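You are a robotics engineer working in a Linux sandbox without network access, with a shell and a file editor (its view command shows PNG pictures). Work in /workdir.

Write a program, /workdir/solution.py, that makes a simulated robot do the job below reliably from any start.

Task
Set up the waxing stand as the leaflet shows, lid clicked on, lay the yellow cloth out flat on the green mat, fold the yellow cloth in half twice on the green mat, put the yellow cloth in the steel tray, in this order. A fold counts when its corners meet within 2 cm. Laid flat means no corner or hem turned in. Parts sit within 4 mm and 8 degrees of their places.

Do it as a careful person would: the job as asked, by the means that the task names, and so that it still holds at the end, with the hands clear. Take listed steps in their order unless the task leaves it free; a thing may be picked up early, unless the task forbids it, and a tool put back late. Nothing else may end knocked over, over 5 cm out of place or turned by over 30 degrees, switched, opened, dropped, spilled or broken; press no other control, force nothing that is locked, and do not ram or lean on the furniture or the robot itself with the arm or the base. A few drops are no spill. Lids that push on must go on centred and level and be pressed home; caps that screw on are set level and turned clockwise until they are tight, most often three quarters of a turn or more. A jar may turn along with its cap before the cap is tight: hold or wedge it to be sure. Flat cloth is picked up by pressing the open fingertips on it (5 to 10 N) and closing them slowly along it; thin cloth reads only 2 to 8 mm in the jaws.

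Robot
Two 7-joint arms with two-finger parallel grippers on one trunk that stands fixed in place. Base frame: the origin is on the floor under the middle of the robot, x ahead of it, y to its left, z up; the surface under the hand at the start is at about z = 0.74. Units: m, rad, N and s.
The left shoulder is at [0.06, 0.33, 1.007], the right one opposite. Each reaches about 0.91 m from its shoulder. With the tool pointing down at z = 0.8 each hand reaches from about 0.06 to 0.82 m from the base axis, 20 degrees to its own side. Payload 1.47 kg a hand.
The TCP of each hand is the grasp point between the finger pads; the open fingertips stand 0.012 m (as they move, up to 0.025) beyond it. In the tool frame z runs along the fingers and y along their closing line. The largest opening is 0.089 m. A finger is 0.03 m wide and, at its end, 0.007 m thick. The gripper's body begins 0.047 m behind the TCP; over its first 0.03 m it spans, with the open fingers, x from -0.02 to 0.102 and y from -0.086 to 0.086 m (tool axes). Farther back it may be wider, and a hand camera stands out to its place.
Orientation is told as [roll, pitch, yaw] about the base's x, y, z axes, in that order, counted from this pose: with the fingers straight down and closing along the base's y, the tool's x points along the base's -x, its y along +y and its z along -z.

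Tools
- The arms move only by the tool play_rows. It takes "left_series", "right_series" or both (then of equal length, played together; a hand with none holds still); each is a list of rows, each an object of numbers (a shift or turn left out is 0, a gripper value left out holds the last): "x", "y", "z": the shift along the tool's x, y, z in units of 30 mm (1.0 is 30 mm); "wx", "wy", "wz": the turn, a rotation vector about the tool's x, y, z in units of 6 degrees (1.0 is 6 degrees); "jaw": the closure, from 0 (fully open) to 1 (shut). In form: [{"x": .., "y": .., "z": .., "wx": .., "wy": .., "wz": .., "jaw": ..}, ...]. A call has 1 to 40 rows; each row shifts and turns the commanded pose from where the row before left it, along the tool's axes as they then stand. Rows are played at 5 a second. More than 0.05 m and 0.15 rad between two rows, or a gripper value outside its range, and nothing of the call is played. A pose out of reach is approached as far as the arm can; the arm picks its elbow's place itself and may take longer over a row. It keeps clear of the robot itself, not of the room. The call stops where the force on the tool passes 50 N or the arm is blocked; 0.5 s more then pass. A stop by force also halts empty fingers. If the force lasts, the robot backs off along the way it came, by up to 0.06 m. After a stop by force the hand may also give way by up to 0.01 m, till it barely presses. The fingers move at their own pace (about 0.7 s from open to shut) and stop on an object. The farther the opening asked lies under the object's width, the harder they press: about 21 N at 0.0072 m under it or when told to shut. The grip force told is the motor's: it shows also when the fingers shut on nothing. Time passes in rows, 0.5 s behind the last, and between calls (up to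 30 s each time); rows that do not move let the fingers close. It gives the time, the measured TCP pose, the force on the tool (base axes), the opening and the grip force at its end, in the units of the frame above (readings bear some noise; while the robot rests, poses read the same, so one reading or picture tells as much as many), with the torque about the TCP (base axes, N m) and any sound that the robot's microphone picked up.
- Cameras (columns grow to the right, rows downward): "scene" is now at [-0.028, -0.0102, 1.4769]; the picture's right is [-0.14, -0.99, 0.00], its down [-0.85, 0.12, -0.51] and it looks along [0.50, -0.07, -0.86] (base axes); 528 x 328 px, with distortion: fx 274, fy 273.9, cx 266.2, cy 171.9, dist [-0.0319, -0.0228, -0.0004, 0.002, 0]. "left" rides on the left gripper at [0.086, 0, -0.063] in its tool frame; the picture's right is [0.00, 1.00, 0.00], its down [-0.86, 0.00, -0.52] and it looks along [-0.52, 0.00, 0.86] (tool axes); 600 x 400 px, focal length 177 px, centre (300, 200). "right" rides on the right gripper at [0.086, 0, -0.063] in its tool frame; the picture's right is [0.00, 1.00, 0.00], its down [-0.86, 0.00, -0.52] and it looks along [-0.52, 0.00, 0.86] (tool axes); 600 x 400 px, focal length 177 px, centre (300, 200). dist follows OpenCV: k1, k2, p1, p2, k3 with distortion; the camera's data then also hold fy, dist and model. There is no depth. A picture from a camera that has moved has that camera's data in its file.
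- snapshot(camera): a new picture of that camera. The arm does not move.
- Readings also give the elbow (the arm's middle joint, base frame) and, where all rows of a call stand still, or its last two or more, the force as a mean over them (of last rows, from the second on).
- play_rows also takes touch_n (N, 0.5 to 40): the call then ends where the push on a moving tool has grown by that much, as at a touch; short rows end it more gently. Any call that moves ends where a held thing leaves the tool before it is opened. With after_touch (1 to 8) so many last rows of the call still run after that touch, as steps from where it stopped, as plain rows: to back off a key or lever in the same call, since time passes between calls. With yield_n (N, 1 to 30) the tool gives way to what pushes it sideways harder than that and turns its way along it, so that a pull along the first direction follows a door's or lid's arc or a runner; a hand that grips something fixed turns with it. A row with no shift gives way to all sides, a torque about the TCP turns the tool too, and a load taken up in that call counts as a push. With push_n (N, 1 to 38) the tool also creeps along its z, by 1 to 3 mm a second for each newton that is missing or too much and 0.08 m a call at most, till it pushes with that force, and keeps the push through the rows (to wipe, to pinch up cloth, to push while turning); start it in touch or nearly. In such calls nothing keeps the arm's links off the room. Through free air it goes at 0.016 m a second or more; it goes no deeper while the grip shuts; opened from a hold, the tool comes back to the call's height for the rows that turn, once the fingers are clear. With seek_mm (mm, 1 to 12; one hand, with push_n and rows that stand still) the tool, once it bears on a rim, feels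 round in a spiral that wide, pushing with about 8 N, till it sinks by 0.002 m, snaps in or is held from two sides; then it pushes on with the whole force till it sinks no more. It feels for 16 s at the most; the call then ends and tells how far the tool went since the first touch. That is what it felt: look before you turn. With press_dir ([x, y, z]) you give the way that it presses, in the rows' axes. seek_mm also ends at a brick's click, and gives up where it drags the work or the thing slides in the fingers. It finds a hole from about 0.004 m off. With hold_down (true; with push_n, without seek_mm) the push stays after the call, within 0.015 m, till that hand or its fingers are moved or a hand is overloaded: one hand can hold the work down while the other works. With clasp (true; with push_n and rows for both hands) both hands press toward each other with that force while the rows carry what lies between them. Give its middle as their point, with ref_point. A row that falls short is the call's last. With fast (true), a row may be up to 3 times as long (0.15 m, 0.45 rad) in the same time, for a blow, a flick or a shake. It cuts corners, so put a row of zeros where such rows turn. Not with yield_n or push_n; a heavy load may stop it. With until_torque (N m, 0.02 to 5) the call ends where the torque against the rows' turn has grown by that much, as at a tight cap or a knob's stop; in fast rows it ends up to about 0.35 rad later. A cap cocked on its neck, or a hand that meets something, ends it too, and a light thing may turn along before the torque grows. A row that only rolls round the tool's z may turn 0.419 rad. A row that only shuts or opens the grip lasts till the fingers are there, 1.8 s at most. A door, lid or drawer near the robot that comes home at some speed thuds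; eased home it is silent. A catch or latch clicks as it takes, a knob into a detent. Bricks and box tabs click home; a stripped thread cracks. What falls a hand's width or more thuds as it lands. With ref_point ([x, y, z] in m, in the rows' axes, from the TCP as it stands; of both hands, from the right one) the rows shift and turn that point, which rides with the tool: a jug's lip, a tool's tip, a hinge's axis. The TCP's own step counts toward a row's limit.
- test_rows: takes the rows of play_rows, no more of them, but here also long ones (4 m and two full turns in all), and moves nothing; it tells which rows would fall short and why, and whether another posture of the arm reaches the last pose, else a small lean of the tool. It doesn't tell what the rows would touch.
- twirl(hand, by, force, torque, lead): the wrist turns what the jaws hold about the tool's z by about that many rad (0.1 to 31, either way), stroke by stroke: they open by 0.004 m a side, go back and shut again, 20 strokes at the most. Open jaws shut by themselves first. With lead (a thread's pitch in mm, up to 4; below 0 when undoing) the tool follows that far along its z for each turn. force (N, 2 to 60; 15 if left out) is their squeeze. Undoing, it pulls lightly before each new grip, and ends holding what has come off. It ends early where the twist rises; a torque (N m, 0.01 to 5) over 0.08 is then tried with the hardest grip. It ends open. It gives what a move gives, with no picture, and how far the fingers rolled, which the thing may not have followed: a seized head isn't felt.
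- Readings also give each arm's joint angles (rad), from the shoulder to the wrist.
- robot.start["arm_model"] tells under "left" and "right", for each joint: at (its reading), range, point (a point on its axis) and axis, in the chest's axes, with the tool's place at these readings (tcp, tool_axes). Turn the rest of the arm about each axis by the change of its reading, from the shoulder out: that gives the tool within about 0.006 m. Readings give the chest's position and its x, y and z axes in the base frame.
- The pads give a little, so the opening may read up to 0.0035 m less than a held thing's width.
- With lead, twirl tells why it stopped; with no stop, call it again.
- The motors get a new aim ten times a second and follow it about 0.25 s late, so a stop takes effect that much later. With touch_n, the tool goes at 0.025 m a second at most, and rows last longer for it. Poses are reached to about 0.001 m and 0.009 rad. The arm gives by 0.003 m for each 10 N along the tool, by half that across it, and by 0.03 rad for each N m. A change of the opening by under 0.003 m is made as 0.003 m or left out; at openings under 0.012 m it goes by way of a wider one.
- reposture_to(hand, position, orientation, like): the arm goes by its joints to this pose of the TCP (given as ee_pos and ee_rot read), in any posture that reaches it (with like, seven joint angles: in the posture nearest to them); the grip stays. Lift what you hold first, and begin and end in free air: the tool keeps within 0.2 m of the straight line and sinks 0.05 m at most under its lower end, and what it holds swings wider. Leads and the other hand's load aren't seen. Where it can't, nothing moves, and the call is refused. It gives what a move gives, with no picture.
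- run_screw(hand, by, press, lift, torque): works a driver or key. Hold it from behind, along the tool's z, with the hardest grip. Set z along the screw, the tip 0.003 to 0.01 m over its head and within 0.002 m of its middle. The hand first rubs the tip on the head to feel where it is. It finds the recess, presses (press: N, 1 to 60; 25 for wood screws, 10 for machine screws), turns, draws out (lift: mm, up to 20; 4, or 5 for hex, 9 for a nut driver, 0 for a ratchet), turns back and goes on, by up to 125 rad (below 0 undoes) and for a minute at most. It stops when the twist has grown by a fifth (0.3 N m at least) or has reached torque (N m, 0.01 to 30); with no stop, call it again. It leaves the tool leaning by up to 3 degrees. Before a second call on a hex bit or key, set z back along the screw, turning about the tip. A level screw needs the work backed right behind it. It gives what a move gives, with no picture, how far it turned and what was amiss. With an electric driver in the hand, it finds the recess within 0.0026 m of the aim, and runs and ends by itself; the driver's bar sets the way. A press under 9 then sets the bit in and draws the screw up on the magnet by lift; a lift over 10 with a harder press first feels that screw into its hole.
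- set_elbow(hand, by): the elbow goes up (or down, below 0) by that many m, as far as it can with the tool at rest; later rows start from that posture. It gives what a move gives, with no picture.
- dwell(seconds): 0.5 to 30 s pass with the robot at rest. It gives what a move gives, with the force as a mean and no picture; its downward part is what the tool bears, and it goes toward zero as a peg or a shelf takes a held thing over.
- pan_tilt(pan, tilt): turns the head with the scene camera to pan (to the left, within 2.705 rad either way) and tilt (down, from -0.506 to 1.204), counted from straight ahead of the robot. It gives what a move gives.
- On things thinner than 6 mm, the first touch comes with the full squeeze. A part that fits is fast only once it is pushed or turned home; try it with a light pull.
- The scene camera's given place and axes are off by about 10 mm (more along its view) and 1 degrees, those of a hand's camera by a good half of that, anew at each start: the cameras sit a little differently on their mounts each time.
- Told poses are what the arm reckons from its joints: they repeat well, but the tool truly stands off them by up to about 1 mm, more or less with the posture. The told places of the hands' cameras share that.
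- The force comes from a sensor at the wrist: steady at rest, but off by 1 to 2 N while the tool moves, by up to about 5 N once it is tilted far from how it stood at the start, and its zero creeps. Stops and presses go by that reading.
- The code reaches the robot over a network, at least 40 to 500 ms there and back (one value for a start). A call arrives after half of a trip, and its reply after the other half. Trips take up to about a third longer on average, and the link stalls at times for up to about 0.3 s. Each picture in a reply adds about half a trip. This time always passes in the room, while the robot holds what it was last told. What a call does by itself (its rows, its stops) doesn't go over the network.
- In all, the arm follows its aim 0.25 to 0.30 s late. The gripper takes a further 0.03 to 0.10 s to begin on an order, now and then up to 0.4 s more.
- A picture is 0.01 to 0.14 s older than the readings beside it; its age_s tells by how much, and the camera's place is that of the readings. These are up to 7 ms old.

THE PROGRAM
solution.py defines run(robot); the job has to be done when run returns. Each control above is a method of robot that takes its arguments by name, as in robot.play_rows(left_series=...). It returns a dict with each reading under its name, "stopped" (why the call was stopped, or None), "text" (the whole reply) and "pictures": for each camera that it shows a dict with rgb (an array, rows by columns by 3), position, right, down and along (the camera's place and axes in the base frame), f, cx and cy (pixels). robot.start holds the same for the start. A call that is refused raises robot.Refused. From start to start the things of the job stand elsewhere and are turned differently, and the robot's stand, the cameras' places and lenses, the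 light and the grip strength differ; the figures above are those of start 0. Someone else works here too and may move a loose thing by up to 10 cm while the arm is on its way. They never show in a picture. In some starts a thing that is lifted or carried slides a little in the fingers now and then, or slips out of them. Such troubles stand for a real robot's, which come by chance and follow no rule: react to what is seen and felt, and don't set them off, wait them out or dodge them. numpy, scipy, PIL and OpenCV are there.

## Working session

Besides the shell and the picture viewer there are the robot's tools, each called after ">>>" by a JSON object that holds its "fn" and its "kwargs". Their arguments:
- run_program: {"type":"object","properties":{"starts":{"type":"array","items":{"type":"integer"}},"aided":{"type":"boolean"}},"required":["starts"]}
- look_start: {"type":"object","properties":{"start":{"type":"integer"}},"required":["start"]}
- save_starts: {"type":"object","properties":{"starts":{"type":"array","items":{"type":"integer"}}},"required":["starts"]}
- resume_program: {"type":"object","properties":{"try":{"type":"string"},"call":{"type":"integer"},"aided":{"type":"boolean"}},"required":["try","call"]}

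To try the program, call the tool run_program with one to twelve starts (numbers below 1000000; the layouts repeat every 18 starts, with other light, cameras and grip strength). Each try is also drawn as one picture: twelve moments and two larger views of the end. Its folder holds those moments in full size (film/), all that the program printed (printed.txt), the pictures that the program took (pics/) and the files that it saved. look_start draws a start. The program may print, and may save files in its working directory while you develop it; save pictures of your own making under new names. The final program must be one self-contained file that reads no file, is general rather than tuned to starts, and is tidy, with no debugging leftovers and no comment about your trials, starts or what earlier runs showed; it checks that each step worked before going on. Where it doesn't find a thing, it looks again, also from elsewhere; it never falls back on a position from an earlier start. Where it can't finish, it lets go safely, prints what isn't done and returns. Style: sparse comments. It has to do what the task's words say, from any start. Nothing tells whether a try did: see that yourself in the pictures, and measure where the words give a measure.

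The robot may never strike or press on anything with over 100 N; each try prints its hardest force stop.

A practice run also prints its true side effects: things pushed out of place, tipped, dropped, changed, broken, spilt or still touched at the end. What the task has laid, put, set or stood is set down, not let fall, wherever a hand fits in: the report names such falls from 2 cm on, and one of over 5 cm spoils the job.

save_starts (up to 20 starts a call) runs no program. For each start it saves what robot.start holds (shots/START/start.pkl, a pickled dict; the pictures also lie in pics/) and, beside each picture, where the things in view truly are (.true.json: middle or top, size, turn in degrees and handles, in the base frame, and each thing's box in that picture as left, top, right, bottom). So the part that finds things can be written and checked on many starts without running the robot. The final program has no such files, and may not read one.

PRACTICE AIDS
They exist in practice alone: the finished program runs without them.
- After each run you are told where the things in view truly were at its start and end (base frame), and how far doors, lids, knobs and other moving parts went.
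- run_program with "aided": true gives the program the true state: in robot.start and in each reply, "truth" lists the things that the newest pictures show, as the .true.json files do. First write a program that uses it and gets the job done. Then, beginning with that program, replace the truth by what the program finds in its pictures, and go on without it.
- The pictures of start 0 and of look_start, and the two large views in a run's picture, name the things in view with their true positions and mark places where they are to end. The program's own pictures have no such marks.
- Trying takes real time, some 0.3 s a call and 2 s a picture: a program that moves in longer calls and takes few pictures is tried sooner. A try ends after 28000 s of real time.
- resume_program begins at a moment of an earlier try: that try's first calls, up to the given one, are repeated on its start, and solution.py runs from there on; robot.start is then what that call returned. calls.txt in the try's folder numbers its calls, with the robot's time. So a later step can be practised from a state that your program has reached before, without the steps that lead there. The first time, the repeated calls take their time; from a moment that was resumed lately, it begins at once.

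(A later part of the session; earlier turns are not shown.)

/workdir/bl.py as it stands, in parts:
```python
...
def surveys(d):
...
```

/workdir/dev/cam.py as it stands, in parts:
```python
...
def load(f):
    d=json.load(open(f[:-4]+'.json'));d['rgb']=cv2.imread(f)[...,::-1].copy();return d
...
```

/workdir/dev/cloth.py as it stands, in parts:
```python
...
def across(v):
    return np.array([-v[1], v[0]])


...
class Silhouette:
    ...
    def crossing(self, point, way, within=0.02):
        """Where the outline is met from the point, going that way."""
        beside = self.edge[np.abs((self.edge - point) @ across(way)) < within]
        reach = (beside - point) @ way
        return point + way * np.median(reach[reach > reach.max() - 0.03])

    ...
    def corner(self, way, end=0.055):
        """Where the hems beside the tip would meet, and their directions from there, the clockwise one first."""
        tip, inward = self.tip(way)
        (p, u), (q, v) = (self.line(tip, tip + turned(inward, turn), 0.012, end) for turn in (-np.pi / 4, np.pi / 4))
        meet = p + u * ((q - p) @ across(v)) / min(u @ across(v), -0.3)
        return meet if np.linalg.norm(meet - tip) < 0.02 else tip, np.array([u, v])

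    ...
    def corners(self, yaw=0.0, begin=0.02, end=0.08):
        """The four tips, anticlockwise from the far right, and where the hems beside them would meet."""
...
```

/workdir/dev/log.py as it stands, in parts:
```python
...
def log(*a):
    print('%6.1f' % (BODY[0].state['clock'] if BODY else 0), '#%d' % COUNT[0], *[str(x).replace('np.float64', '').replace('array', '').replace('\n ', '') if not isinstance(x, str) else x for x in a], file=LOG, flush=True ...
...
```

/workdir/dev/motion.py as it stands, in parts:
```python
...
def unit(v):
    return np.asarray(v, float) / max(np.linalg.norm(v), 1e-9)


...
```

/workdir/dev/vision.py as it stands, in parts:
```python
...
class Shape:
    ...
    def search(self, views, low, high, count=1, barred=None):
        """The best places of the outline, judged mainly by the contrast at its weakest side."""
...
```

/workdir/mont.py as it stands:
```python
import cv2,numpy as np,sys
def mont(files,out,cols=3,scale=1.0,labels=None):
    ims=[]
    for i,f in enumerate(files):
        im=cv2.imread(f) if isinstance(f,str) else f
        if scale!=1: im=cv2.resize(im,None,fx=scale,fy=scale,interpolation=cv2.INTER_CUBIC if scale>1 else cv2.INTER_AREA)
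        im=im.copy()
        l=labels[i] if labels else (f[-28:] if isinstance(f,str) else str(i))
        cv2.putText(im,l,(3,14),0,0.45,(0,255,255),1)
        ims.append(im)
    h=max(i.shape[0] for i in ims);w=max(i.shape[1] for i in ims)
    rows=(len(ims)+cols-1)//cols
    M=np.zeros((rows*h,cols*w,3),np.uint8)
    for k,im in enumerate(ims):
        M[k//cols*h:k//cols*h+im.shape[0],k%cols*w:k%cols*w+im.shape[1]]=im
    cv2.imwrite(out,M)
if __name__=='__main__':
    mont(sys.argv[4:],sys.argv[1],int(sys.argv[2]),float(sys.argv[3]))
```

View /workdir/v/a.png

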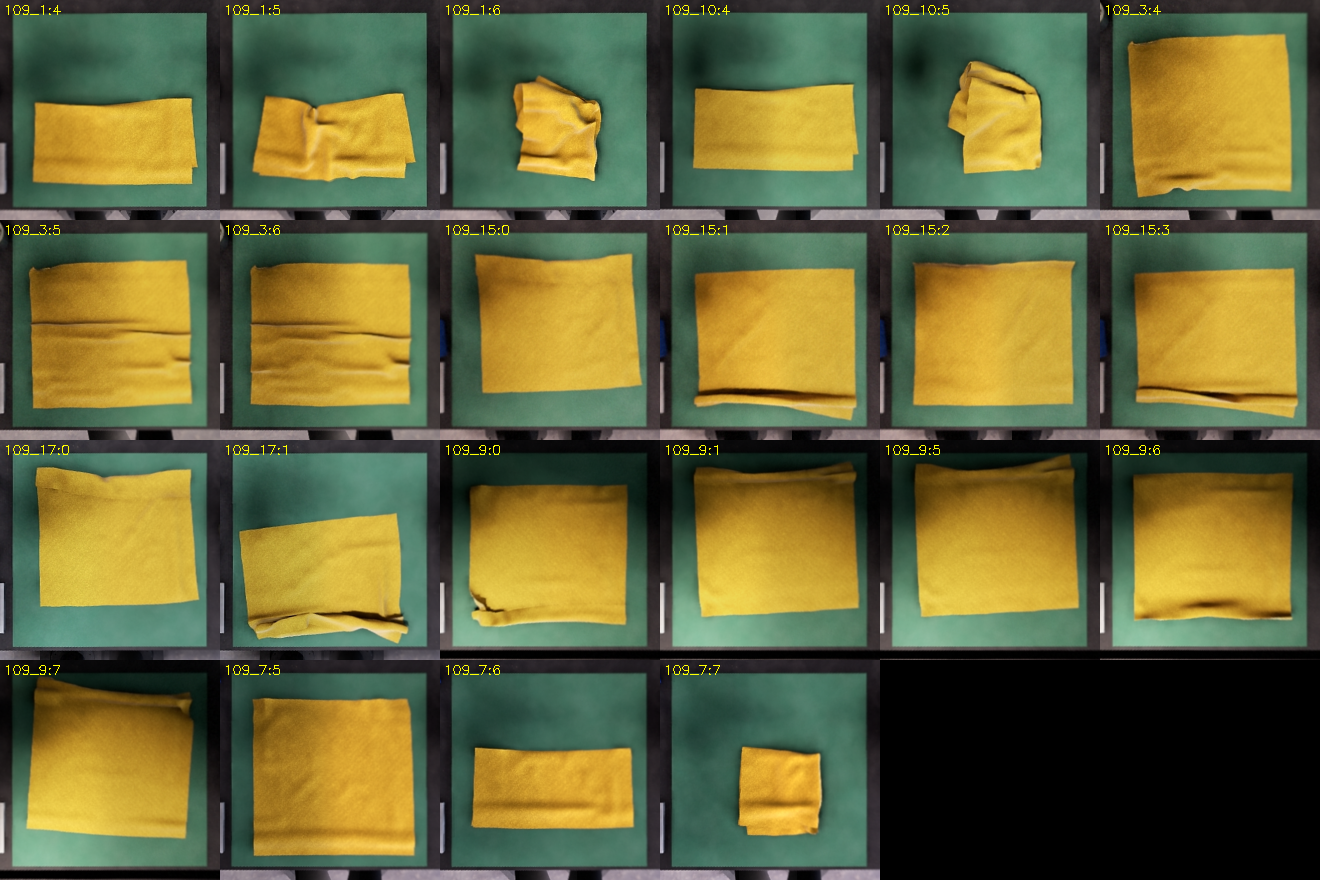

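```bash
cd /workdir; cat > pe.py <<'EOF'
import re,glob,sys,numpy as np
rows=[]
for r in sys.argv[1:]:
  for d in sorted(glob.glob(f'runs/{r}_start*')):
    L=open(d+'/log.txt').read().split('\n'); o=None; fresh=False
    for i,l in enumerate(L):
        if ' survey ' in l and 'TRUE' in L[i+1]:
            o=np.array(eval(re.search(r'\[\[.*\]\]',L[i+1]).group(0)))[:,:2]; op=float(re.search(r'open ([\d.]+)',L[i+1]).group(1)); fresh=True
        if ' pinched ' in l:
            P=eval(l.split('pinched')[1])
            if fresh and len(P)==2 and op>0.75:
                W=eval([m for m in L[i:i+4] if 'lifted' in m][0].split('lifted')[1])
                nxt=[m for m in L[i:] if 'STAGE' in m][0].split('STAGE')[1].split()[0]
                T=np.array(eval(re.search(r'\[\[.*\]\]',[m for m in L[i:i+5] if 'TRUE' in m][0]).group(0)))[:,:2]
                for (p,lean,w),w2,h in zip(P,W,'LR'):
                    p=np.array(p[:2])+0.025*np.array(lean)
                    two=np.argsort(-o[:,1])[:2] if h=='L' else np.argsort(o[:,1])[:2]
                    a,b=sorted(two,key=lambda k:np.linalg.norm(o[k]-p)); u=(o[b]-o[a])/np.linalg.norm(o[b]-o[a])
                    s=(p-o[a])@u; n=np.linalg.norm(o[b]-o[a]); ins=abs(np.cross(np.r_[u,0],np.r_[p-o[a],0])[2])
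                    got=(n-np.linalg.norm(T[a]-T[b]))
                    if s>0.1: rows.append(('fold',d[5:],h,round(abs(s-n/2)*1000,1),round(ins*1000),round(n*1000),round(w*1e4),round(w2*1e4),round(got*1000)))
                    elif nxt in('spread','F-1','F+1','rough'): rows.append(('F',d[5:],h,round((s-0.0316)*1000,1),round(ins*1000),round(n*1000),round(w*1e4),round(w2*1e4),round(got*1000)))
            fresh=False
for r in sorted(rows,key=lambda r:(r[0],r[3])): print(*r)
EOF
python3 pe.py 107 108 109 | cut -d' ' -f1- | pr -2 -t -w 130
```

```text
F 108_start0 R -13.9 21 289 76 17 5				 F 109_start10 L 1.2 13 205 20 20 27
F 108_start5 R -10.7 21 292 28 28 15				 F 109_start17 L 1.2 14 239 20 20 26
F 109_start9 L -9.3 10 247 0 0 8				 F 108_start2 L 1.9 8 291 20 20 20
F 109_start15 L -8.5 11 265 20 20 16				 F 108_start12 L 2.0 14 299 48 19 18
F 108_start9 L -7.3 15 302 56 20 19				 F 109_start3 L 2.1 11 286 20 20 26
F 109_start13 R -6.2 13 201 20 20 24				 F 109_start17 L 2.3 15 282 20 20 16
F 108_start1 R -5.8 15 297 21 21 18				 F 109_start1 R 2.4 13 206 57 21 26
F 108_start11 R -5.5 15 284 47 21 18				 F 109_start5 R 2.4 17 239 38 21 29
F 108_start5 L -5.1 12 297 32 21 19				 F 108_start14 L 3.7 13 306 61 19 19
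F 108_start11 L -5.0 9 301 47 21 21				 F 109_start17 R 4.3 16 204 60 20 23
F 108_start9 R -4.4 6 299 36 20 28				 F 109_start15 R 4.7 13 281 20 20 7
F 109_start3 R -4.3 14 196 20 20 19				 F 109_start17 R 5.0 12 301 68 20 14
F 109_start13 L -4.2 15 213 20 20 34				 fold 109_start8 L 0.0 15 307 21 21 22
F 109_start15 R -3.8 13 303 47 20 19				 fold 109_start1 L 0.3 16 307 44 21 18
F 109_start0 L -3.6 13 210 48 21 33				 fold 109_start8 R 0.3 15 314 23 23 26
F 108_start0 L -3.4 14 310 44 21 25				 fold 109_start13 L 0.4 16 316 51 20 26
F 109_start0 R -3.0 14 202 48 21 26				 fold 109_start2 R 0.4 17 313 32 20 24
F 108_start10 R -2.8 15 203 28 24 22				 fold 107_start2 R 0.5 19 311 0 0 10
F 108_start7 R -2.8 15 237 29 21 27				 fold 109_start0 L 0.5 14 315 44 21 26
F 109_start9 R -2.8 12 279 48 20 19				 fold 109_start2 L 0.9 13 315 20 20 27
F 108_start14 R -2.5 17 297 61 19 17				 fold 109_start0 R 1.0 13 314 36 21 26
F 108_start8 L -2.0 14 285 27 21 15				 fold 107_start10 R 1.1 12 312 48 20 26
F 109_start5 L -2.0 14 234 21 21 24				 fold 109_start5 R 1.3 14 314 28 24 27
F 109_start9 L -1.9 11 288 20 20 19				 fold 109_start3 R 1.4 10 312 20 20 26
F 108_start2 R -1.8 14 304 40 20 22				 fold 107_start10 L 1.8 11 305 36 20 23
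F 108_start1 L -1.7 14 292 44 21 6				 fold 107_start2 L 2.0 10 309 40 20 19
F 108_start7 L -1.6 10 230 40 21 24				 fold 109_start10 L 2.2 13 315 44 20 26
F 109_start1 L -1.6 15 230 21 21 25				 fold 109_start5 L 2.2 13 311 32 21 23
F 109_start8 L -1.0 12 233 21 21 19				 fold 109_start7 R 2.5 11 314 44 21 27
F 109_start2 R -0.9 17 234 40 20 31				 fold 109_start10 R 2.6 17 313 0 0 2
F 109_start2 L -0.7 13 204 40 20 24				 fold 107_start9 L 3.7 14 314 20 20 28
F 109_start7 L -0.7 13 218 40 21 29				 fold 109_start7 L 3.7 14 313 55 21 24
F 109_start9 L -0.7 13 286 76 20 10				 fold 109_start13 R 4.1 15 308 20 20 23
F 108_start8 R -0.5 17 294 21 21 16				 fold 109_start1 R 4.2 15 316 0 0 8
F 108_start10 L -0.3 13 240 20 20 28				 fold 109_start9 L 5.0 11 312 0 0 18
F 109_start9 R -0.2 10 308 20 20 24				 fold 109_start3 L 5.6 6 310 20 20 29
F 109_start10 R -0.1 16 236 20 20 26				 fold 109_start3 R 6.8 11 284 20 20 6
F 109_start15 R 0.0 14 206 20 20 24				 fold 109_start3 R 9.2 12 277 25 25 5
F 109_start7 R -0.0 14 239 47 21 26				 fold 109_start9 R 9.4 6 293 48 20 17
F 109_start9 R 0.2 12 240 59 20 28				 fold 107_start9 R 9.9 13 305 0 0 3
F 109_start8 R 0.5 17 234 44 21 24				 fold 107_start0 R 12.9 11 278 76 21 11
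F 108_start12 R 0.6 14 305 19 19 22				 fold 107_start0 L 13.5 12 289 71 21 16
F 109_start15 L 0.7 13 235 55 20 30				 fold 109_start3 L 14.3 8 280 32 20 4
F 109_start15 L 0.8 12 284 20 20 19				 fold 109_start3 L 16.1 9 275 20 20 2
```

```bash
cd /workdir; python3 - <<'EOF'
from bl import *
for st,k0 in ((3,5),(1,3),(10,3),(7,5),(13,3)):
  for k,seen,o,op in surveys(f'runs/109_start{st}'):
    if k==k0:
        t,m=seen.corners(); j=np.linalg.norm(m[:,None]-o[None,:,:2],axis=-1).argmin(1)
        print(st,op,'meets-true',((m-o[j,:2])*1000).round().tolist(),'true',o[j,:2].tolist())
EOF
for s in 15 17; do awk '/STAGE rough/,/STAGE spread/' runs/109_start$s/log.txt | head -24| cut -c1-200 | grep -v "imbalance" | sed 's/d01 12 23 30 02 13//'; done; python3 sr.py 3 1.0 109_3:0,1,5
```

```text
3 0.91 meets-true [[2.0, -0.0], [-6.0, 12.0], [-2.0, 1.0], [1.0, -2.0]] true [[0.623, -0.058], [0.609, 0.246], [0.329, 0.248], [0.339, -0.068]]
1 1.0 meets-true [[0.0, -1.0], [-0.0, -1.0], [-0.0, 2.0], [0.0, -2.0]] true [[0.721, -0.118], [0.72, 0.199], [0.413, 0.198], [0.405, -0.121]]
10 1.0 meets-true [[-1.0, -0.0], [1.0, 3.0], [-0.0, 1.0], [-2.0, -2.0]] true [[0.681, -0.169], [0.679, 0.145], [0.364, 0.145], [0.368, -0.173]]
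7 0.99 meets-true [[-2.0, -5.0], [3.0, 1.0], [-2.0, 4.0], [-1.0, -4.0]] true [[0.677, -0.111], [0.676, 0.197], [0.363, 0.194], [0.363, -0.124]]
13 1.0 meets-true [[-1.0, -3.0], [2.0, 4.0], [-0.0, 1.0], [-0.0, -2.0]] true [[0.56, -0.371], [0.567, -0.054], [0.251, -0.056], [0.252, -0.371]]
 155.7 #69 STAGE rough open 0.82 [311, 235, 317, 206, 372, 395] xy  z [1, 1, 0, 2] top 14
 155.7 #69 tip [0.5078 0.1297] [0.9996 0.0294] [ 0.0516 -0.9987] True [148, 148]
 155.7 #69 tip [ 0.5242 -0.188 ] [0.9978 0.0658] [-0.0779  0.997 ] True [148, 148]
 172.4 #74 pinched [(([0.5419, 0.1166, 0.7697]), ([ 0., -0.]), 0.0055), (([ 0.556 , -0.172 ,  0.7689]), ([ 0.01, -0.  ]), 0.002)]
 173.9 #75 lifted [0.002, 0.002]
 173.9 #75    TRUE  [[0.712, -0.175, 0.745], [0.733, 0.138, 0.745], [0.528, 0.127, 0.744], [0.531, -0.187, 0.744]] open 0.78 top 0.762  [314, 205, 314, 181, 354, 383]
 182.3 #79 hanging 0.294 room 0.053 -0.0 [(0.0), (0.2)]
 182.3 #79    TRUE  [[0.849, -0.179, 0.778], [0.856, 0.133, 0.768], [0.844, 0.137, 1.028], [0.827, -0.168, 1.011]] open 0.11 top 1.051  [312, 260, 306, 234, 403, 388]
 187.6 #82 laid
 187.6 #82    TRUE  [[0.818, -0.182, 0.744], [0.83, 0.13, 0.744], [0.561, 0.143, 0.787], [0.556, -0.173, 0.775]] open 0.86 top 0.812  [312, 273, 316, 264, 417, 410]
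 196.3 #89    TRUE landed [[0.758, -0.177, 0.744], [0.759, 0.139, 0.744], [0.517, 0.141, 0.745], [0.505, -0.17, 0.744]] open 0.78 top 0.76  [316, 242, 311, 253, 399, 400]
 214.4 #99 survey 0.896 True blunt [ 3.  5.  7. 12.] sides [316. 260. 311. 298.]
 214.4 #99    TRUE  [[0.757, -0.174, 0.744], [0.746, 0.142, 0.744], [0.481, 0.138, 0.744], [0.454, -0.168, 0.744]] open 0.87 top 0.769  [316, 265, 307, 303, 417, 426]
 214.4 #99 STAGE spread open 0.87 [316, 265, 307, 303, 417, 426] xy  z [0, 0, 0, 0] top 25
 255.8 #117 STAGE rough open 0.89 [310, 284, 318, 281, 424, 421] xy  z [0, 0, 0, 1] top 25
 255.8 #117 tip [0.4833 0.1482] [ 0.9994 -0.0349] [ 0.0349 -0.9994] True [148, 124]
 255.8 #117 tip [ 0.4885 -0.1726] [1. 0.] [-0.0306  0.9995] True [148, 148]
 160.7 #70 STAGE rough open 0.81 [311, 239, 317, 204, 369, 398] xy  z [2, 0, 2, 0] top 16
 160.7 #70 tip [0.5719 0.0839] [0.9995 0.0326] [ 0.0281 -0.9996] True [148, 148]
 160.7 #70 tip [ 0.5856 -0.2323] [0.9945 0.1049] [-0.122   0.9925] True [148, 120]
 179.8 #77 pinched [(([0.6069, 0.0704, 0.7688]), ([-0.02,  0.  ]), 0.002), (([ 0.6195, -0.2154,  0.7697]), ([ 0., -0.]), 0.006)]
 181.1 #78 lifted [0.002, 0.002]
 181.1 #78    TRUE  [[0.771, -0.219, 0.745], [0.804, 0.094, 0.744], [0.591, 0.085, 0.744], [0.591, -0.232, 0.744]] open 0.76 top 0.76  [315, 213, 317, 180, 353, 389]
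 190.2 #83 hanging 0.294 room 0.054 0.4 [(0.3), (0.2), (0.2)]
 190.2 #83    TRUE  [[0.893, -0.221, 0.78], [0.913, 0.089, 0.777], [0.888, 0.09, 1.029], [0.883, -0.217, 1.011]] open 0.11 top 1.056  [311, 253, 308, 231, 398, 386]
 195.3 #86 laid
 195.3 #86    TRUE  [[0.866, -0.227, 0.744], [0.879, 0.084, 0.744], [0.611, 0.099, 0.788], [0.61, -0.219, 0.77]] open 0.83 top 0.813  [311, 272, 319, 257, 416, 406]
 207.6 #95    TRUE landed [[0.755, -0.196, 0.744], [0.741, 0.116, 0.744], [0.566, 0.082, 0.745], [0.555, -0.198, 0.752]] open 0.65 top 0.77  [312, 178, 280, 200, 336, 365]
 222.1 #104 survey 0.714 True blunt [ 2.  3. 14. 15.] sides [313. 214. 280. 255.]
 222.1 #104    TRUE  [[0.758, -0.189, 0.744], [0.722, 0.126, 0.744], [0.51, 0.088, 0.746], [0.497, -0.191, 0.744]] open 0.72 top 0.77  [317, 215, 279, 261, 372, 389]
 222.1 #104 STAGE spread open 0.72 [317, 215, 279, 261, 372, 389] xy  z [0, 0, 2, 0] top 26
 264.9 #124 STAGE rough open 0.88 [303, 282, 316, 301, 428, 423] xy  z [5, -1, 2, 3] top 24
 264.9 #124 tip [0.5442 0.0971] [ 0.9946 -0.1034] [-0.0326 -0.9995] True [100, 148]
 264.9 #124 tip [ 0.5409 -0.2211] [ 0.9999 -0.0118] [0.0338 0.9994] True [108, 96]
```

View /workdir/v/a.png

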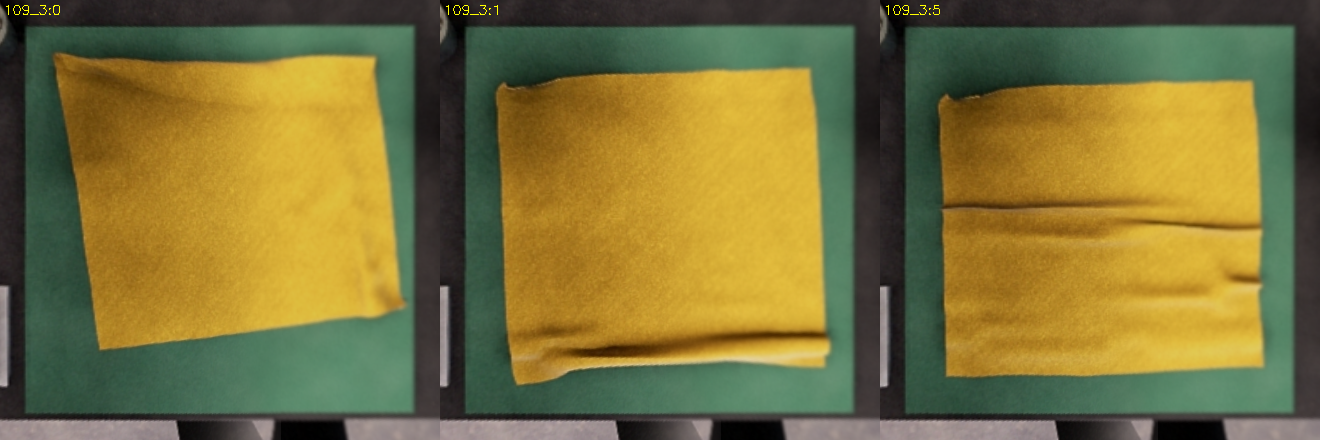

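```bash
cd /workdir; cat > ce.py <<'EOF'
from bl import *
for r in ('109',):
  for d in sorted(glob.glob(f'runs/{r}_start*')):
    S=pickle.load(open(d+'/site.pkl','rb')); end=1 if S['mat'][0]<0.46 else -1
    for k,seen,o,op in surveys(d):
        if k: break
        t,m=seen.corners(); out=[]
        for side in (1,-1):
            c,h=seen.corner([end,side]); j=np.linalg.norm(o[:,:2]-c,axis=1).argmin(); mm=m[np.linalg.norm(m-c,axis=1).argmin()]; tt=t[np.linalg.norm(m-c,axis=1).argmin()]
            out.append([((x-o[j,:2])*1000*[end,side]).round().astype(int).tolist() for x in (c,mm,tt)]+[round((o[j,2]-0.744)*1000)])
        print(d[5:],end,*out)
EOF
python3 ce.py; awk '/STAGE rough/,/STAGE spread/' runs/109_start9/log.txt | cut -c1-200 | grep -v "imbalance" | sed 's/d01 12 23 30 02 13//'
```

```text
109_start0 1 [[1, 2], [1, 1], [-2, 0], 0] [[0, 2], [0, 1], [-2, 0], 0]
109_start1 -1 [[2, 0], [2, -1], [-1, -2], 0] [[0, 2], [2, 2], [-1, 0], 4]
109_start10 -1 [[0, 2], [0, 1], [-2, 0], 0] [[1, -1], [2, -1], [-2, -2], 0]
109_start13 1 [[2, 2], [2, 2], [0, -1], 1] [[0, 4], [2, 1], [-3, 0], 0]
109_start15 -1 [[1, 2], [1, 1], [-2, 0], 0] [[2, -1], [1, -1], [-1, -1], 2]
109_start17 -1 [[1, 1], [0, 2], [-1, 0], 2] [[-1, -2], [1, -2], [-2, -3], 0]
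109_start3 -1 [[1, 2], [2, 2], [-1, 1], 0] [[8, -3], [10, -3], [1, -2], 8]
109_start5 -1 [[2, 3], [2, 1], [0, -1], 0] [[0, -1], [1, -2], [-1, -2], 1]
109_start7 -1 [[3, 3], [3, 2], [1, 0], 0] [[2, 1], [3, 0], [0, -1], 0]
109_start8 -1 [[3, 2], [3, 3], [0, -1], 4] [[1, -2], [3, -4], [-1, -2], 1]
109_start9 1 [[6, 7], [5, 6], [-2, 1], 0] [[1, 2], [-1, 2], [-2, -1], 0]
 184.3 #84 STAGE rough open 0.85 [247, 305, 240, 311, 387, 398] xy  z [0, 11, 3, 0] top 23
 184.3 #84 tip [0.5167 0.0582] [-0.997  -0.0778] [-0.0591 -0.9982] True [108, 8]
 184.3 #84 tip [ 0.5155 -0.2621] [-0.9999  0.0118] [-0.0435  0.9991] True [148, 112]
 199.6 #89 pinched [(([0.489 , 0.0414, 0.7681]), ([-0.01, -0.01]), 0.0), (([ 0.4834, -0.2481,  0.7694]), ([0.  , 0.01]), 0.0059)]
 200.5 #90    >> play_rows ['stopped in row 3 (left hand): the held thing left the tool; the commanded pose is now the measured one']
 200.5 #90 lifted [0.0, 0.002]
 200.5 #90    TRUE  [[0.505, 0.051, 0.744], [0.266, 0.043, 0.756], [0.296, -0.261, 0.747], [0.508, -0.259, 0.744]] open 0.82 top 0.766  [239, 306, 212, 310, 376, 387]
 209.2 #94 pinched [(([0.4897, 0.0397, 0.7686]), ([-0.03, -0.01]), 0.002)]
 210.4 #95 lifted [0.002]
 210.4 #95    TRUE  [[0.489, 0.05, 0.758], [0.273, 0.045, 0.755], [0.296, -0.261, 0.747], [0.508, -0.259, 0.744]] open 0.8 top 0.771  [216, 307, 212, 310, 366, 384]
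 217.7 #99 hanging 0.294 room 0.046 0.0 [(0.2), (0.2)]
 217.7 #99    TRUE  [[0.229, 0.042, 1.043], [0.214, 0.03, 0.766], [0.219, -0.277, 0.772], [0.239, -0.268, 1.008]] open 0.1 top 1.056  [278, 307, 237, 312, 419, 385]
 222.5 #102 laid
 222.5 #102    TRUE  [[0.455, 0.042, 0.808], [0.221, 0.032, 0.748], [0.233, -0.276, 0.744], [0.463, -0.268, 0.772]] open 0.77 top 0.82  [242, 308, 232, 312, 393, 386]
 225.7 #103    elbow right -0.13 play_rows
 231.2 #108    TRUE landed [[0.491, 0.042, 0.756], [0.238, 0.031, 0.748], [0.254, -0.282, 0.744], [0.518, -0.269, 0.744]] open 0.84 top 0.769  [253, 313, 264, 312, 402, 410]
 249.7 #118    >> play_rows ['stopped in row 2 (right hand): the held thing left the tool; the commanded pose is now the measured one']
 253.2 #122 survey 0.94 True blunt [14. 12.  4.  4.] sides [310. 295. 311. 287.]
 253.2 #122    TRUE  [[0.536, 0.039, 0.744], [0.254, 0.03, 0.748], [0.269, -0.283, 0.744], [0.562, -0.266, 0.744]] open 0.89 top 0.767  [282, 313, 293, 306, 418, 427]
 253.2 #122 STAGE spread open 0.89 [282, 313, 293, 306, 418, 427] xy  z [0, 4, 0, 0] top 23
 362.8 #190 STAGE rough open 0.89 [286, 308, 279, 317, 416, 427] xy  z [0, -1, 0, 0] top 25
 362.8 #190 tip [0.5343 0.0501] [-0.9983 -0.0584] [ 0.059  -0.9983] True [128, 148]
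 362.8 #190 tip [ 0.54   -0.2718] [-0.9999 -0.016 ] [-0.0701  0.9975] True [144, 92]
 380.8 #197 pinched [(([0.5045, 0.0333, 0.7693]), ([-0.01, -0.01]), 0.0076), (([ 0.5095, -0.2579,  0.769 ]), ([-0.,  0.]), 0.0048)]
 382.1 #198 lifted [0.002, 0.002]
 382.1 #198    TRUE  [[0.524, 0.044, 0.744], [0.248, 0.044, 0.744], [0.259, -0.265, 0.744], [0.519, -0.27, 0.744]] open 0.87 top 0.769  [276, 309, 260, 314, 407, 415]
 386.9 #200    elbow left -0.1 play_rows
 391.4 #204 hanging 0.294 room 0.049 0.2 [(-0.0), (0.0)]
 391.4 #204    TRUE  [[0.237, 0.04, 1.013], [0.224, 0.05, 0.774], [0.232, -0.26, 0.762], [0.234, -0.271, 1.021]] open 0.08 top 1.046  [240, 310, 259, 311, 391, 405]
 395.9 #207 laid
 395.9 #207    TRUE  [[0.463, 0.04, 0.777], [0.243, 0.053, 0.744], [0.228, -0.259, 0.744], [0.46, -0.272, 0.785]] open 0.77 top 0.81  [223, 312, 236, 312, 382, 393]
 399.1 #208    elbow right -0.14 play_rows
 404.6 #213    TRUE landed [[0.516, 0.038, 0.744], [0.256, 0.059, 0.744], [0.239, -0.258, 0.744], [0.505, -0.272, 0.744]] open 0.85 top 0.766  [261, 317, 266, 310, 405, 414]
 417.5 #220    >> play_rows ['stopped in row 2 (left hand): the held thing left the tool; the commanded pose is now the measured one']
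 420.0 #223 survey 0.948 True blunt [ 4. 14.  1.  2.] sides [304. 300. 315. 288.]
 420.0 #223    TRUE  [[0.572, 0.034, 0.744], [0.267, 0.061, 0.744], [0.247, -0.256, 0.744], [0.54, -0.265, 0.744]] open 0.91 top 0.763  [306, 318, 293, 301, 436, 425]
 420.0 #223 STAGE spread open 0.91 [306, 318, 293, 301, 436, 425] xy  z [0, 0, 0, 0] top 19
```

```bash
cd /workdir; for s in 0 13 7 2; do echo == $s; awk '/STAGE fold1/,/STAGE tray/' runs/109_start$s/log.txt | cut -c1-200 | grep -v "imbalance\|elbow\|opened\|survey\|STAGE\|tray" | sed 's/d01 12 23 30 02 13.*//; s/^ *[0-9.]* //' | awk '!/TRUE/{print;next} {k=$0; sub(/^#[0-9]+/,"",k); if(k!=p)print; p=k}'; done; python3 sr.py 6 0.5 109_0:-2,-1 109_13:-2,-1 109_7:-2,-1 109_2:-2,-1 109_5:-2,-1 109_8:-2,-1
```

```text
== 0
#164 sides [318. 162. 322. 160.]
#164 fold 2 [ 0.3971 -0.068 ] [ 0.5562 -0.0634] right 0.1 0.013538191894298099
#185 pinched [(([ 0.4097, -0.0674,  0.7724]), ([0.4 , 0.01]), 0.0044), (([ 0.5415, -0.0649,  0.77  ]), ([-0.09,  0.01]), 0.0067)]
#187 lifted [0.004, 0.0036]
#187    TRUE  [[0.406, -0.208, 0.749], [0.406, 0.071, 0.745], [0.396, 0.075, 0.744], [0.401, -0.212, 0.744]] open 0.46 top 0.784 
#188   lengths left [151. 144.]
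#189   lengths right [141. 144.]
#192    TRUE hang [[0.412, 0.013, 0.77], [0.412, 0.056, 0.769], [0.407, 0.049, 0.76], [0.406, 0.014, 0.763]] open 0.09 top 0.927 
#203    TRUE  [[0.415, -0.016, 0.744], [0.411, -0.002, 0.746], [0.404, -0.001, 0.744], [0.415, -0.004, 0.744]] open 0.26 top 0.764 
#203 sides [166. 158. 160. 163.]
#208 stow [ 0.4775 -0.1626] [ 0.4832 -0.002 ]
#212 pinched [(([ 0.4808, -0.1339,  0.7704]), ([0.01, 0.08]), 0.0036)]
#213 lifted [0.0032]
#213    TRUE  [[0.415, -0.016, 0.744], [0.412, -0.004, 0.746], [0.406, -0.001, 0.744], [0.416, -0.003, 0.744]] open 0.23 top 0.777 
#214    TRUE held [[0.415, -0.016, 0.744], [0.412, -0.004, 0.746], [0.406, -0.001, 0.744], [0.416, -0.003, 0.744]] open 0.23 top 0.777 
== 13
#150 sides [318. 164. 320. 160.]
#150 fold 2 [ 0.3711 -0.2172] [ 0.53   -0.2138] left 0.1 0.012842357526213793
#169 pinched [(([ 0.3828, -0.221 ,  0.773 ]), ([ 0.4 , -0.02]), 0.0035), (([ 0.5162, -0.2151,  0.7695]), ([-0.1 ,  0.01]), 0.0016)]
#170 lifted [0.0031, 0.0016]
#170    TRUE  [[0.384, -0.36, 0.749], [0.371, -0.082, 0.745], [0.367, -0.076, 0.744], [0.377, -0.36, 0.744]] open 0.46 top 0.772 
#171   lengths left [142. 136.]
#171    TRUE  [[0.384, -0.36, 0.749], [0.371, -0.082, 0.745], [0.367, -0.076, 0.744], [0.377, -0.36, 0.744]] open 0.46 top 0.773 
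#172   lengths right [152. 141.]
#175    TRUE hang [[0.384, -0.139, 0.778], [0.379, -0.092, 0.777], [0.379, -0.108, 0.763], [0.383, -0.134, 0.777]] open 0.08 top 0.93 
#185    TRUE  [[0.382, -0.171, 0.744], [0.37, -0.157, 0.745], [0.367, -0.155, 0.744], [0.376, -0.168, 0.744]] open 0.27 top 0.768 
#185 sides [155. 163. 159. 162.]
#189 stow [ 0.455  -0.3141] [ 0.4477 -0.1495]
#193 pinched [(([ 0.4559, -0.2862,  0.7693]), ([-0.  ,  0.08]), 0.0082)]
#194 lifted [0.0023]
#194    TRUE  [[0.382, -0.171, 0.743], [0.372, -0.158, 0.746], [0.368, -0.152, 0.744], [0.376, -0.164, 0.744]] open 0.24 top 0.777 
#195    TRUE held [[0.382, -0.171, 0.743], [0.372, -0.158, 0.746], [0.368, -0.152, 0.744], [0.376, -0.164, 0.744]] open 0.24 top 0.777 
== 7
#180 sides [314. 162. 326. 161.]
#180 fold 2 [0.4168 0.0375] [0.5708 0.0374] right 0.1 0.008451405959736563
#195 pinched [(([0.431 , 0.0372, 0.7717]), ([0.41, 0.01]), 0.0032), (([0.5546, 0.0358, 0.7702]), ([-0.09,  0.  ]), 0.0047)]
#196 lifted [0.0025, 0.0021]
#196    TRUE  [[0.413, -0.091, 0.744], [0.421, 0.183, 0.744], [0.422, 0.179, 0.745], [0.414, -0.094, 0.745]] open 0.44 top 0.775 
#197   lengths left [143. 142.]
#198   lengths right [141. 131.]
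#201    TRUE hang [[0.406, 0.158, 0.783], [0.425, 0.158, 0.769], [0.437, 0.173, 0.776], [0.422, 0.139, 0.781]] open 0.09 top 0.935 
#211    TRUE  [[0.406, 0.087, 0.744], [0.425, 0.106, 0.744], [0.424, 0.103, 0.744], [0.415, 0.079, 0.744]] open 0.27 top 0.771 
#211 sides [155. 177. 158. 154.]
#214 stow [ 0.4848 -0.0588] [0.4919 0.1029]
#218 pinched [(([ 0.4886, -0.0304,  0.7691]), ([0.01, 0.07]), 0.0051)]
#219 lifted [0.0025]
#219    TRUE  [[0.406, 0.088, 0.744], [0.426, 0.108, 0.744], [0.426, 0.105, 0.745], [0.415, 0.079, 0.744]] open 0.25 top 0.776 
#220    TRUE held [[0.406, 0.088, 0.744], [0.426, 0.108, 0.744], [0.426, 0.105, 0.745], [0.415, 0.079, 0.744]] open 0.25 top 0.776 
== 2
#142 sides [315. 160. 321. 160.]
#142 fold 2 [0.4169 0.0377] [0.5749 0.0377] right 0.1 0.012426098176056444
#168 pinched [(([0.4282, 0.0393, 0.772 ]), ([ 0.4, -0. ]), 0.0029), (([0.5606, 0.0373, 0.7695]), ([-0.09, -0.01]), 0.0016)]
#169 lifted [0.0029, 0.0016]
#169    TRUE  [[0.419, -0.108, 0.744], [0.422, 0.18, 0.744], [0.429, 0.182, 0.744], [0.426, -0.106, 0.745]] open 0.46 top 0.773 
#170   lengths left [146. 146.]
#171   lengths right [139. 143.]
#174    TRUE hang [[0.422, 0.138, 0.766], [0.426, 0.145, 0.767], [0.438, 0.158, 0.77], [0.435, 0.13, 0.773]] open 0.08 top 0.932 
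#184    TRUE  [[0.422, 0.102, 0.744], [0.427, 0.103, 0.744], [0.432, 0.104, 0.744], [0.43, 0.089, 0.744]] open 0.26 top 0.763 
#184 sides [151. 165. 158. 160.]
#188 stow [ 0.4969 -0.0556] [0.5016 0.1024]
#193 pinched [(([ 0.4996, -0.0279,  0.7694]), ([0.01, 0.07]), 0.0096)]
#195 lifted [0.0092]
#195    TRUE  [[0.423, 0.105, 0.744], [0.429, 0.108, 0.744], [0.431, 0.11, 0.744], [0.429, 0.091, 0.744]] open 0.24 top 0.782 
#196    TRUE held [[0.423, 0.105, 0.744], [0.429, 0.108, 0.744], [0.431, 0.11, 0.744], [0.429, 0.091, 0.744]] open 0.24 top 0.782 
```

View /workdir/v/a.png

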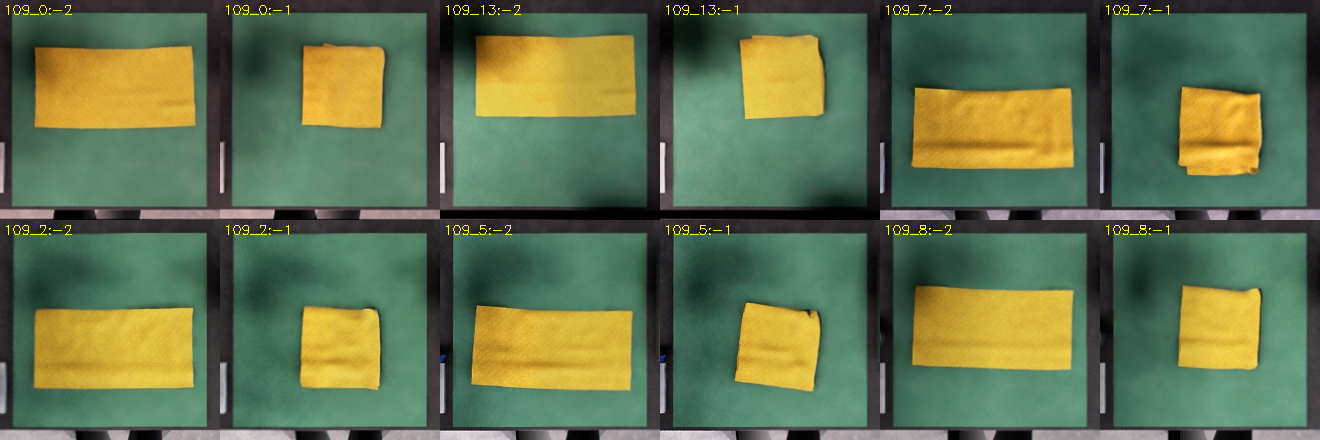

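```bash
cd /workdir; sed -n '/#198/,/#212/p' runs/109_start5/log.txt | cut -c1-220 | grep -v TRUE; sed -n '/def close(/,/def holding/p' dev/cloth.py | head -5
```

```text
 419.7 #198 survey 0.258 True blunt [10.  6.  1.  2.] sides [144. 155. 155. 156.]
 419.7 #198 STAGE fold2 open 0.26 [4, 3, 8, 8, 2, 10] xy [4, 3, 8, 8, 1, 10] z [0, 1, 2, 0] top 24
 419.7 #198 sides [157. 161. 157. 159.]
 426.7 #201 tray [ 0.5804 -0.2783 -0.0069] 0.4021366462111473 [([0.581, -0.278, 0.752], -90.0)]
 426.7 #201 stow [ 0.4898 -0.0517] [0.5119 0.1066]
 432.4 #202    elbow right -0.12 play_rows
 438.7 #206    >> play_rows ['right hand out of reach, approached as far as the arm can: row 4 (row 4: joint 7 at its end (1 is at the shoulder); short by 0.002 m and 0.0 rad)']
 438.7 #206 pinched [(([ 0.4915, -0.0369,  0.7694]), ([0.02, 0.07]), 0.022)]
 440.3 #207    >> play_rows ['right hand out of reach, approached as far as the arm can: row 1 (row 1: joint 7 at its end (1 is at the shoulder); short by 0.009 m and 0.0 rad)']
 441.9 #208 lifted [0.0066]
 444.9 #211 STAGE drawn open 0.21 [2, 8, 2, 6, 7, 7] xy [2, 8, 1, 6, 7, 7] z [0, 1, 2, 0] top 66
 447.3 #212    elbow right -0.09 play_rows
    def close(self, pinches, push):
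        jaws = {h: jaw_for(p.width) for h, p in pinches.items()}
        if not any(p.step for p in pinches.values()):
            self.level_pads(jaws, push)
        self.drag({h: p.shift * p.way for h, p in pinches.items()}, {h: np.linspace(j, 1, 9)[1:] for h, j in jaws.items()}, push)
```

```bash
cd /workdir; sed -n '199,212p' runs/109_start5/calls.txt | cut -c1-200; python3 - <<'EOF'
import glob,json,numpy as np
for s in (5,2,8,13):
  for f in sorted(glob.glob(f'runs/109_start{s}/pics/*right.json'))[-7:-3]:
    j=json.load(open(f)); print(s,f[-14:],np.round(j['position'],3),np.round(j['right'],2))
EOF
```

```text
199 423.9 s play_rows
200 426.7 s play_rows
201 427.0 s snapshot
202 432.4 s play_rows
203 433.5 s set_elbow
204 434.9 s play_rows
205 437.1 s play_rows
206 438.7 s play_rows
207 440.3 s play_rows
208 441.9 s play_rows
209 442.1 s snapshot
210 444.9 s play_rows
211 445.1 s snapshot
212 447.3 s play_rows
5 239_right.json [ 0.578 -0.217  1.061] [ 1. -0.  0.]
5 248_right.json [ 0.575 -0.05   0.844] [-0.13 -0.99 -0.08]
5 250_right.json [ 0.667 -0.119  0.88 ] [-0.01 -1.    0.  ]
5 253_right.json [ 0.667 -0.198  0.886] [-0.01 -1.    0.  ]
2 223_right.json [ 0.562 -0.25   1.06 ] [1. 0. 0.]
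2 232_right.json [ 0.584 -0.033  0.853] [-0.03 -1.   -0.07]
2 235_right.json [ 0.594 -0.136  0.88 ] [ 0.3  -0.96 -0.  ]
2 237_right.json [ 0.618 -0.213  0.885] [ 0.3  -0.96 -0.  ]
8 236_right.json [ 0.533 -0.306  1.06 ] [1. 0. 0.]
8 243_right.json [ 0.571 -0.086  0.842] [-0.05 -1.   -0.08]
8 246_right.json [ 0.57  -0.189  0.882] [ 0.3  -0.95  0.  ]
8 248_right.json [ 0.594 -0.264  0.886] [ 0.3  -0.95  0.  ]
13 223_right.json [ 0.382 -0.524  1.06 ] [ 1.  0. -0.]
13 229_right.json [ 0.539 -0.285  0.841] [ 0.04 -1.   -0.08]
13 231_right.json [ 0.518 -0.467  0.881] [-0.35 -0.94  0.  ]
13 233_right.json [ 0.491 -0.542  0.885] [-0.35 -0.94  0.  ]
```

```bash
cd /workdir; cat > me.py <<'EOF'
from bl import *
from scipy.stats import theilslopes
for r in ('109',):
  for d in sorted(glob.glob(f'runs/{r}_start*')):
    S=pickle.load(open(d+'/site.pkl','rb')); end=1 if S['mat'][0]<0.46 else -1
    L=[x for x in surveys(d) if x[3]>=0.96]
    if not L: continue
    k,seen,o,op=L[-1]
    t,m=seen.corners(); j=np.linalg.norm(m[:,None]-o[None,:,:2],axis=-1).argmin(1); o=o[j,:2]
    T=np.array([(o[1]+o[2])/2,(o[0]+o[3])/2]); A=np.array([(m[1]+m[2])/2,(m[0]+m[3])/2])
    left=unit(A[0]-A[1]); ahead=-across(left); c=A.mean(0)
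    s=np.linspace(-0.14,0.14,15); f=np.array([(seen.crossing(c+x*left,ahead,0.008)-c)@ahead for x in s]); n=np.array([(seen.crossing(c+x*left,-ahead,0.008)-c)@ahead for x in s])
    mid=(f+n)/2; sl,ic=theilslopes(mid,s,method='joint')[:2]
    print(d[5:],op,'true',((T-c)@ahead*1000).round(1),'len',[round(1000*np.linalg.norm(o[a]-o[b])) for a,b in((1,2),(0,3))],'TS',np.round([(ic+sl*0.145)*1000,(ic-sl*0.145)*1000],1),'mid',(mid[::-2]*1000).round().astype(int),'L',((f-n)[::-2]*1000).round().astype(int))
EOF
python3 me.py
```

```text
109_start0 1.0 true [1.1 0.4] len [315, 314] TS [-0.8 -2. ] mid [ 0 -1 -2 -2 -2 -2 -2 -1] L [317 316 317 316 315 315 316 315]
109_start1 1.0 true [ 0.2 -0.4] len [307, 316] TS [-1.2  0.6] mid [ 0 -1 -1 -1  0  0  0  0] L [308 310 312 313 314 316 315 316]
109_start10 1.0 true [-0.1  1.7] len [315, 313] TS [0.7 0.4] mid [1 1 1 1 1 1 0 1] L [316 314 315 313 311 312 311 312]
109_start13 1.0 true [-1.1  0.4] len [316, 308] TS [-1.2 -0.9] mid [-1 -1 -1 -1 -1 -1 -1  0] L [317 314 314 314 312 311 310 309]
109_start3 0.97 true [ 6.3 -0.3] len [310, 312] TS [17.4  1.4] mid [ 7  9 13 11  8  7  4  0] L [309 308 307 308 309 309 310 315]
109_start5 0.99 true [3.8 1.6] len [311, 314] TS [6.  1.5] mid [3 4 5 5 4 3 2 1] L [311 308 307 308 309 311 314 316]
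109_start7 0.99 true [-0.6  1.5] len [313, 314] TS [-0.8  0.7] mid [ 0 -1 -1 -1  0  0  0  1] L [316 313 312 309 310 311 313 313]
109_start8 0.98 true [0.5 0.9] len [307, 314] TS [1.7 1.8] mid [0 1 2 2 3 2 1 0] L [308 309 309 310 310 311 312 314]
```

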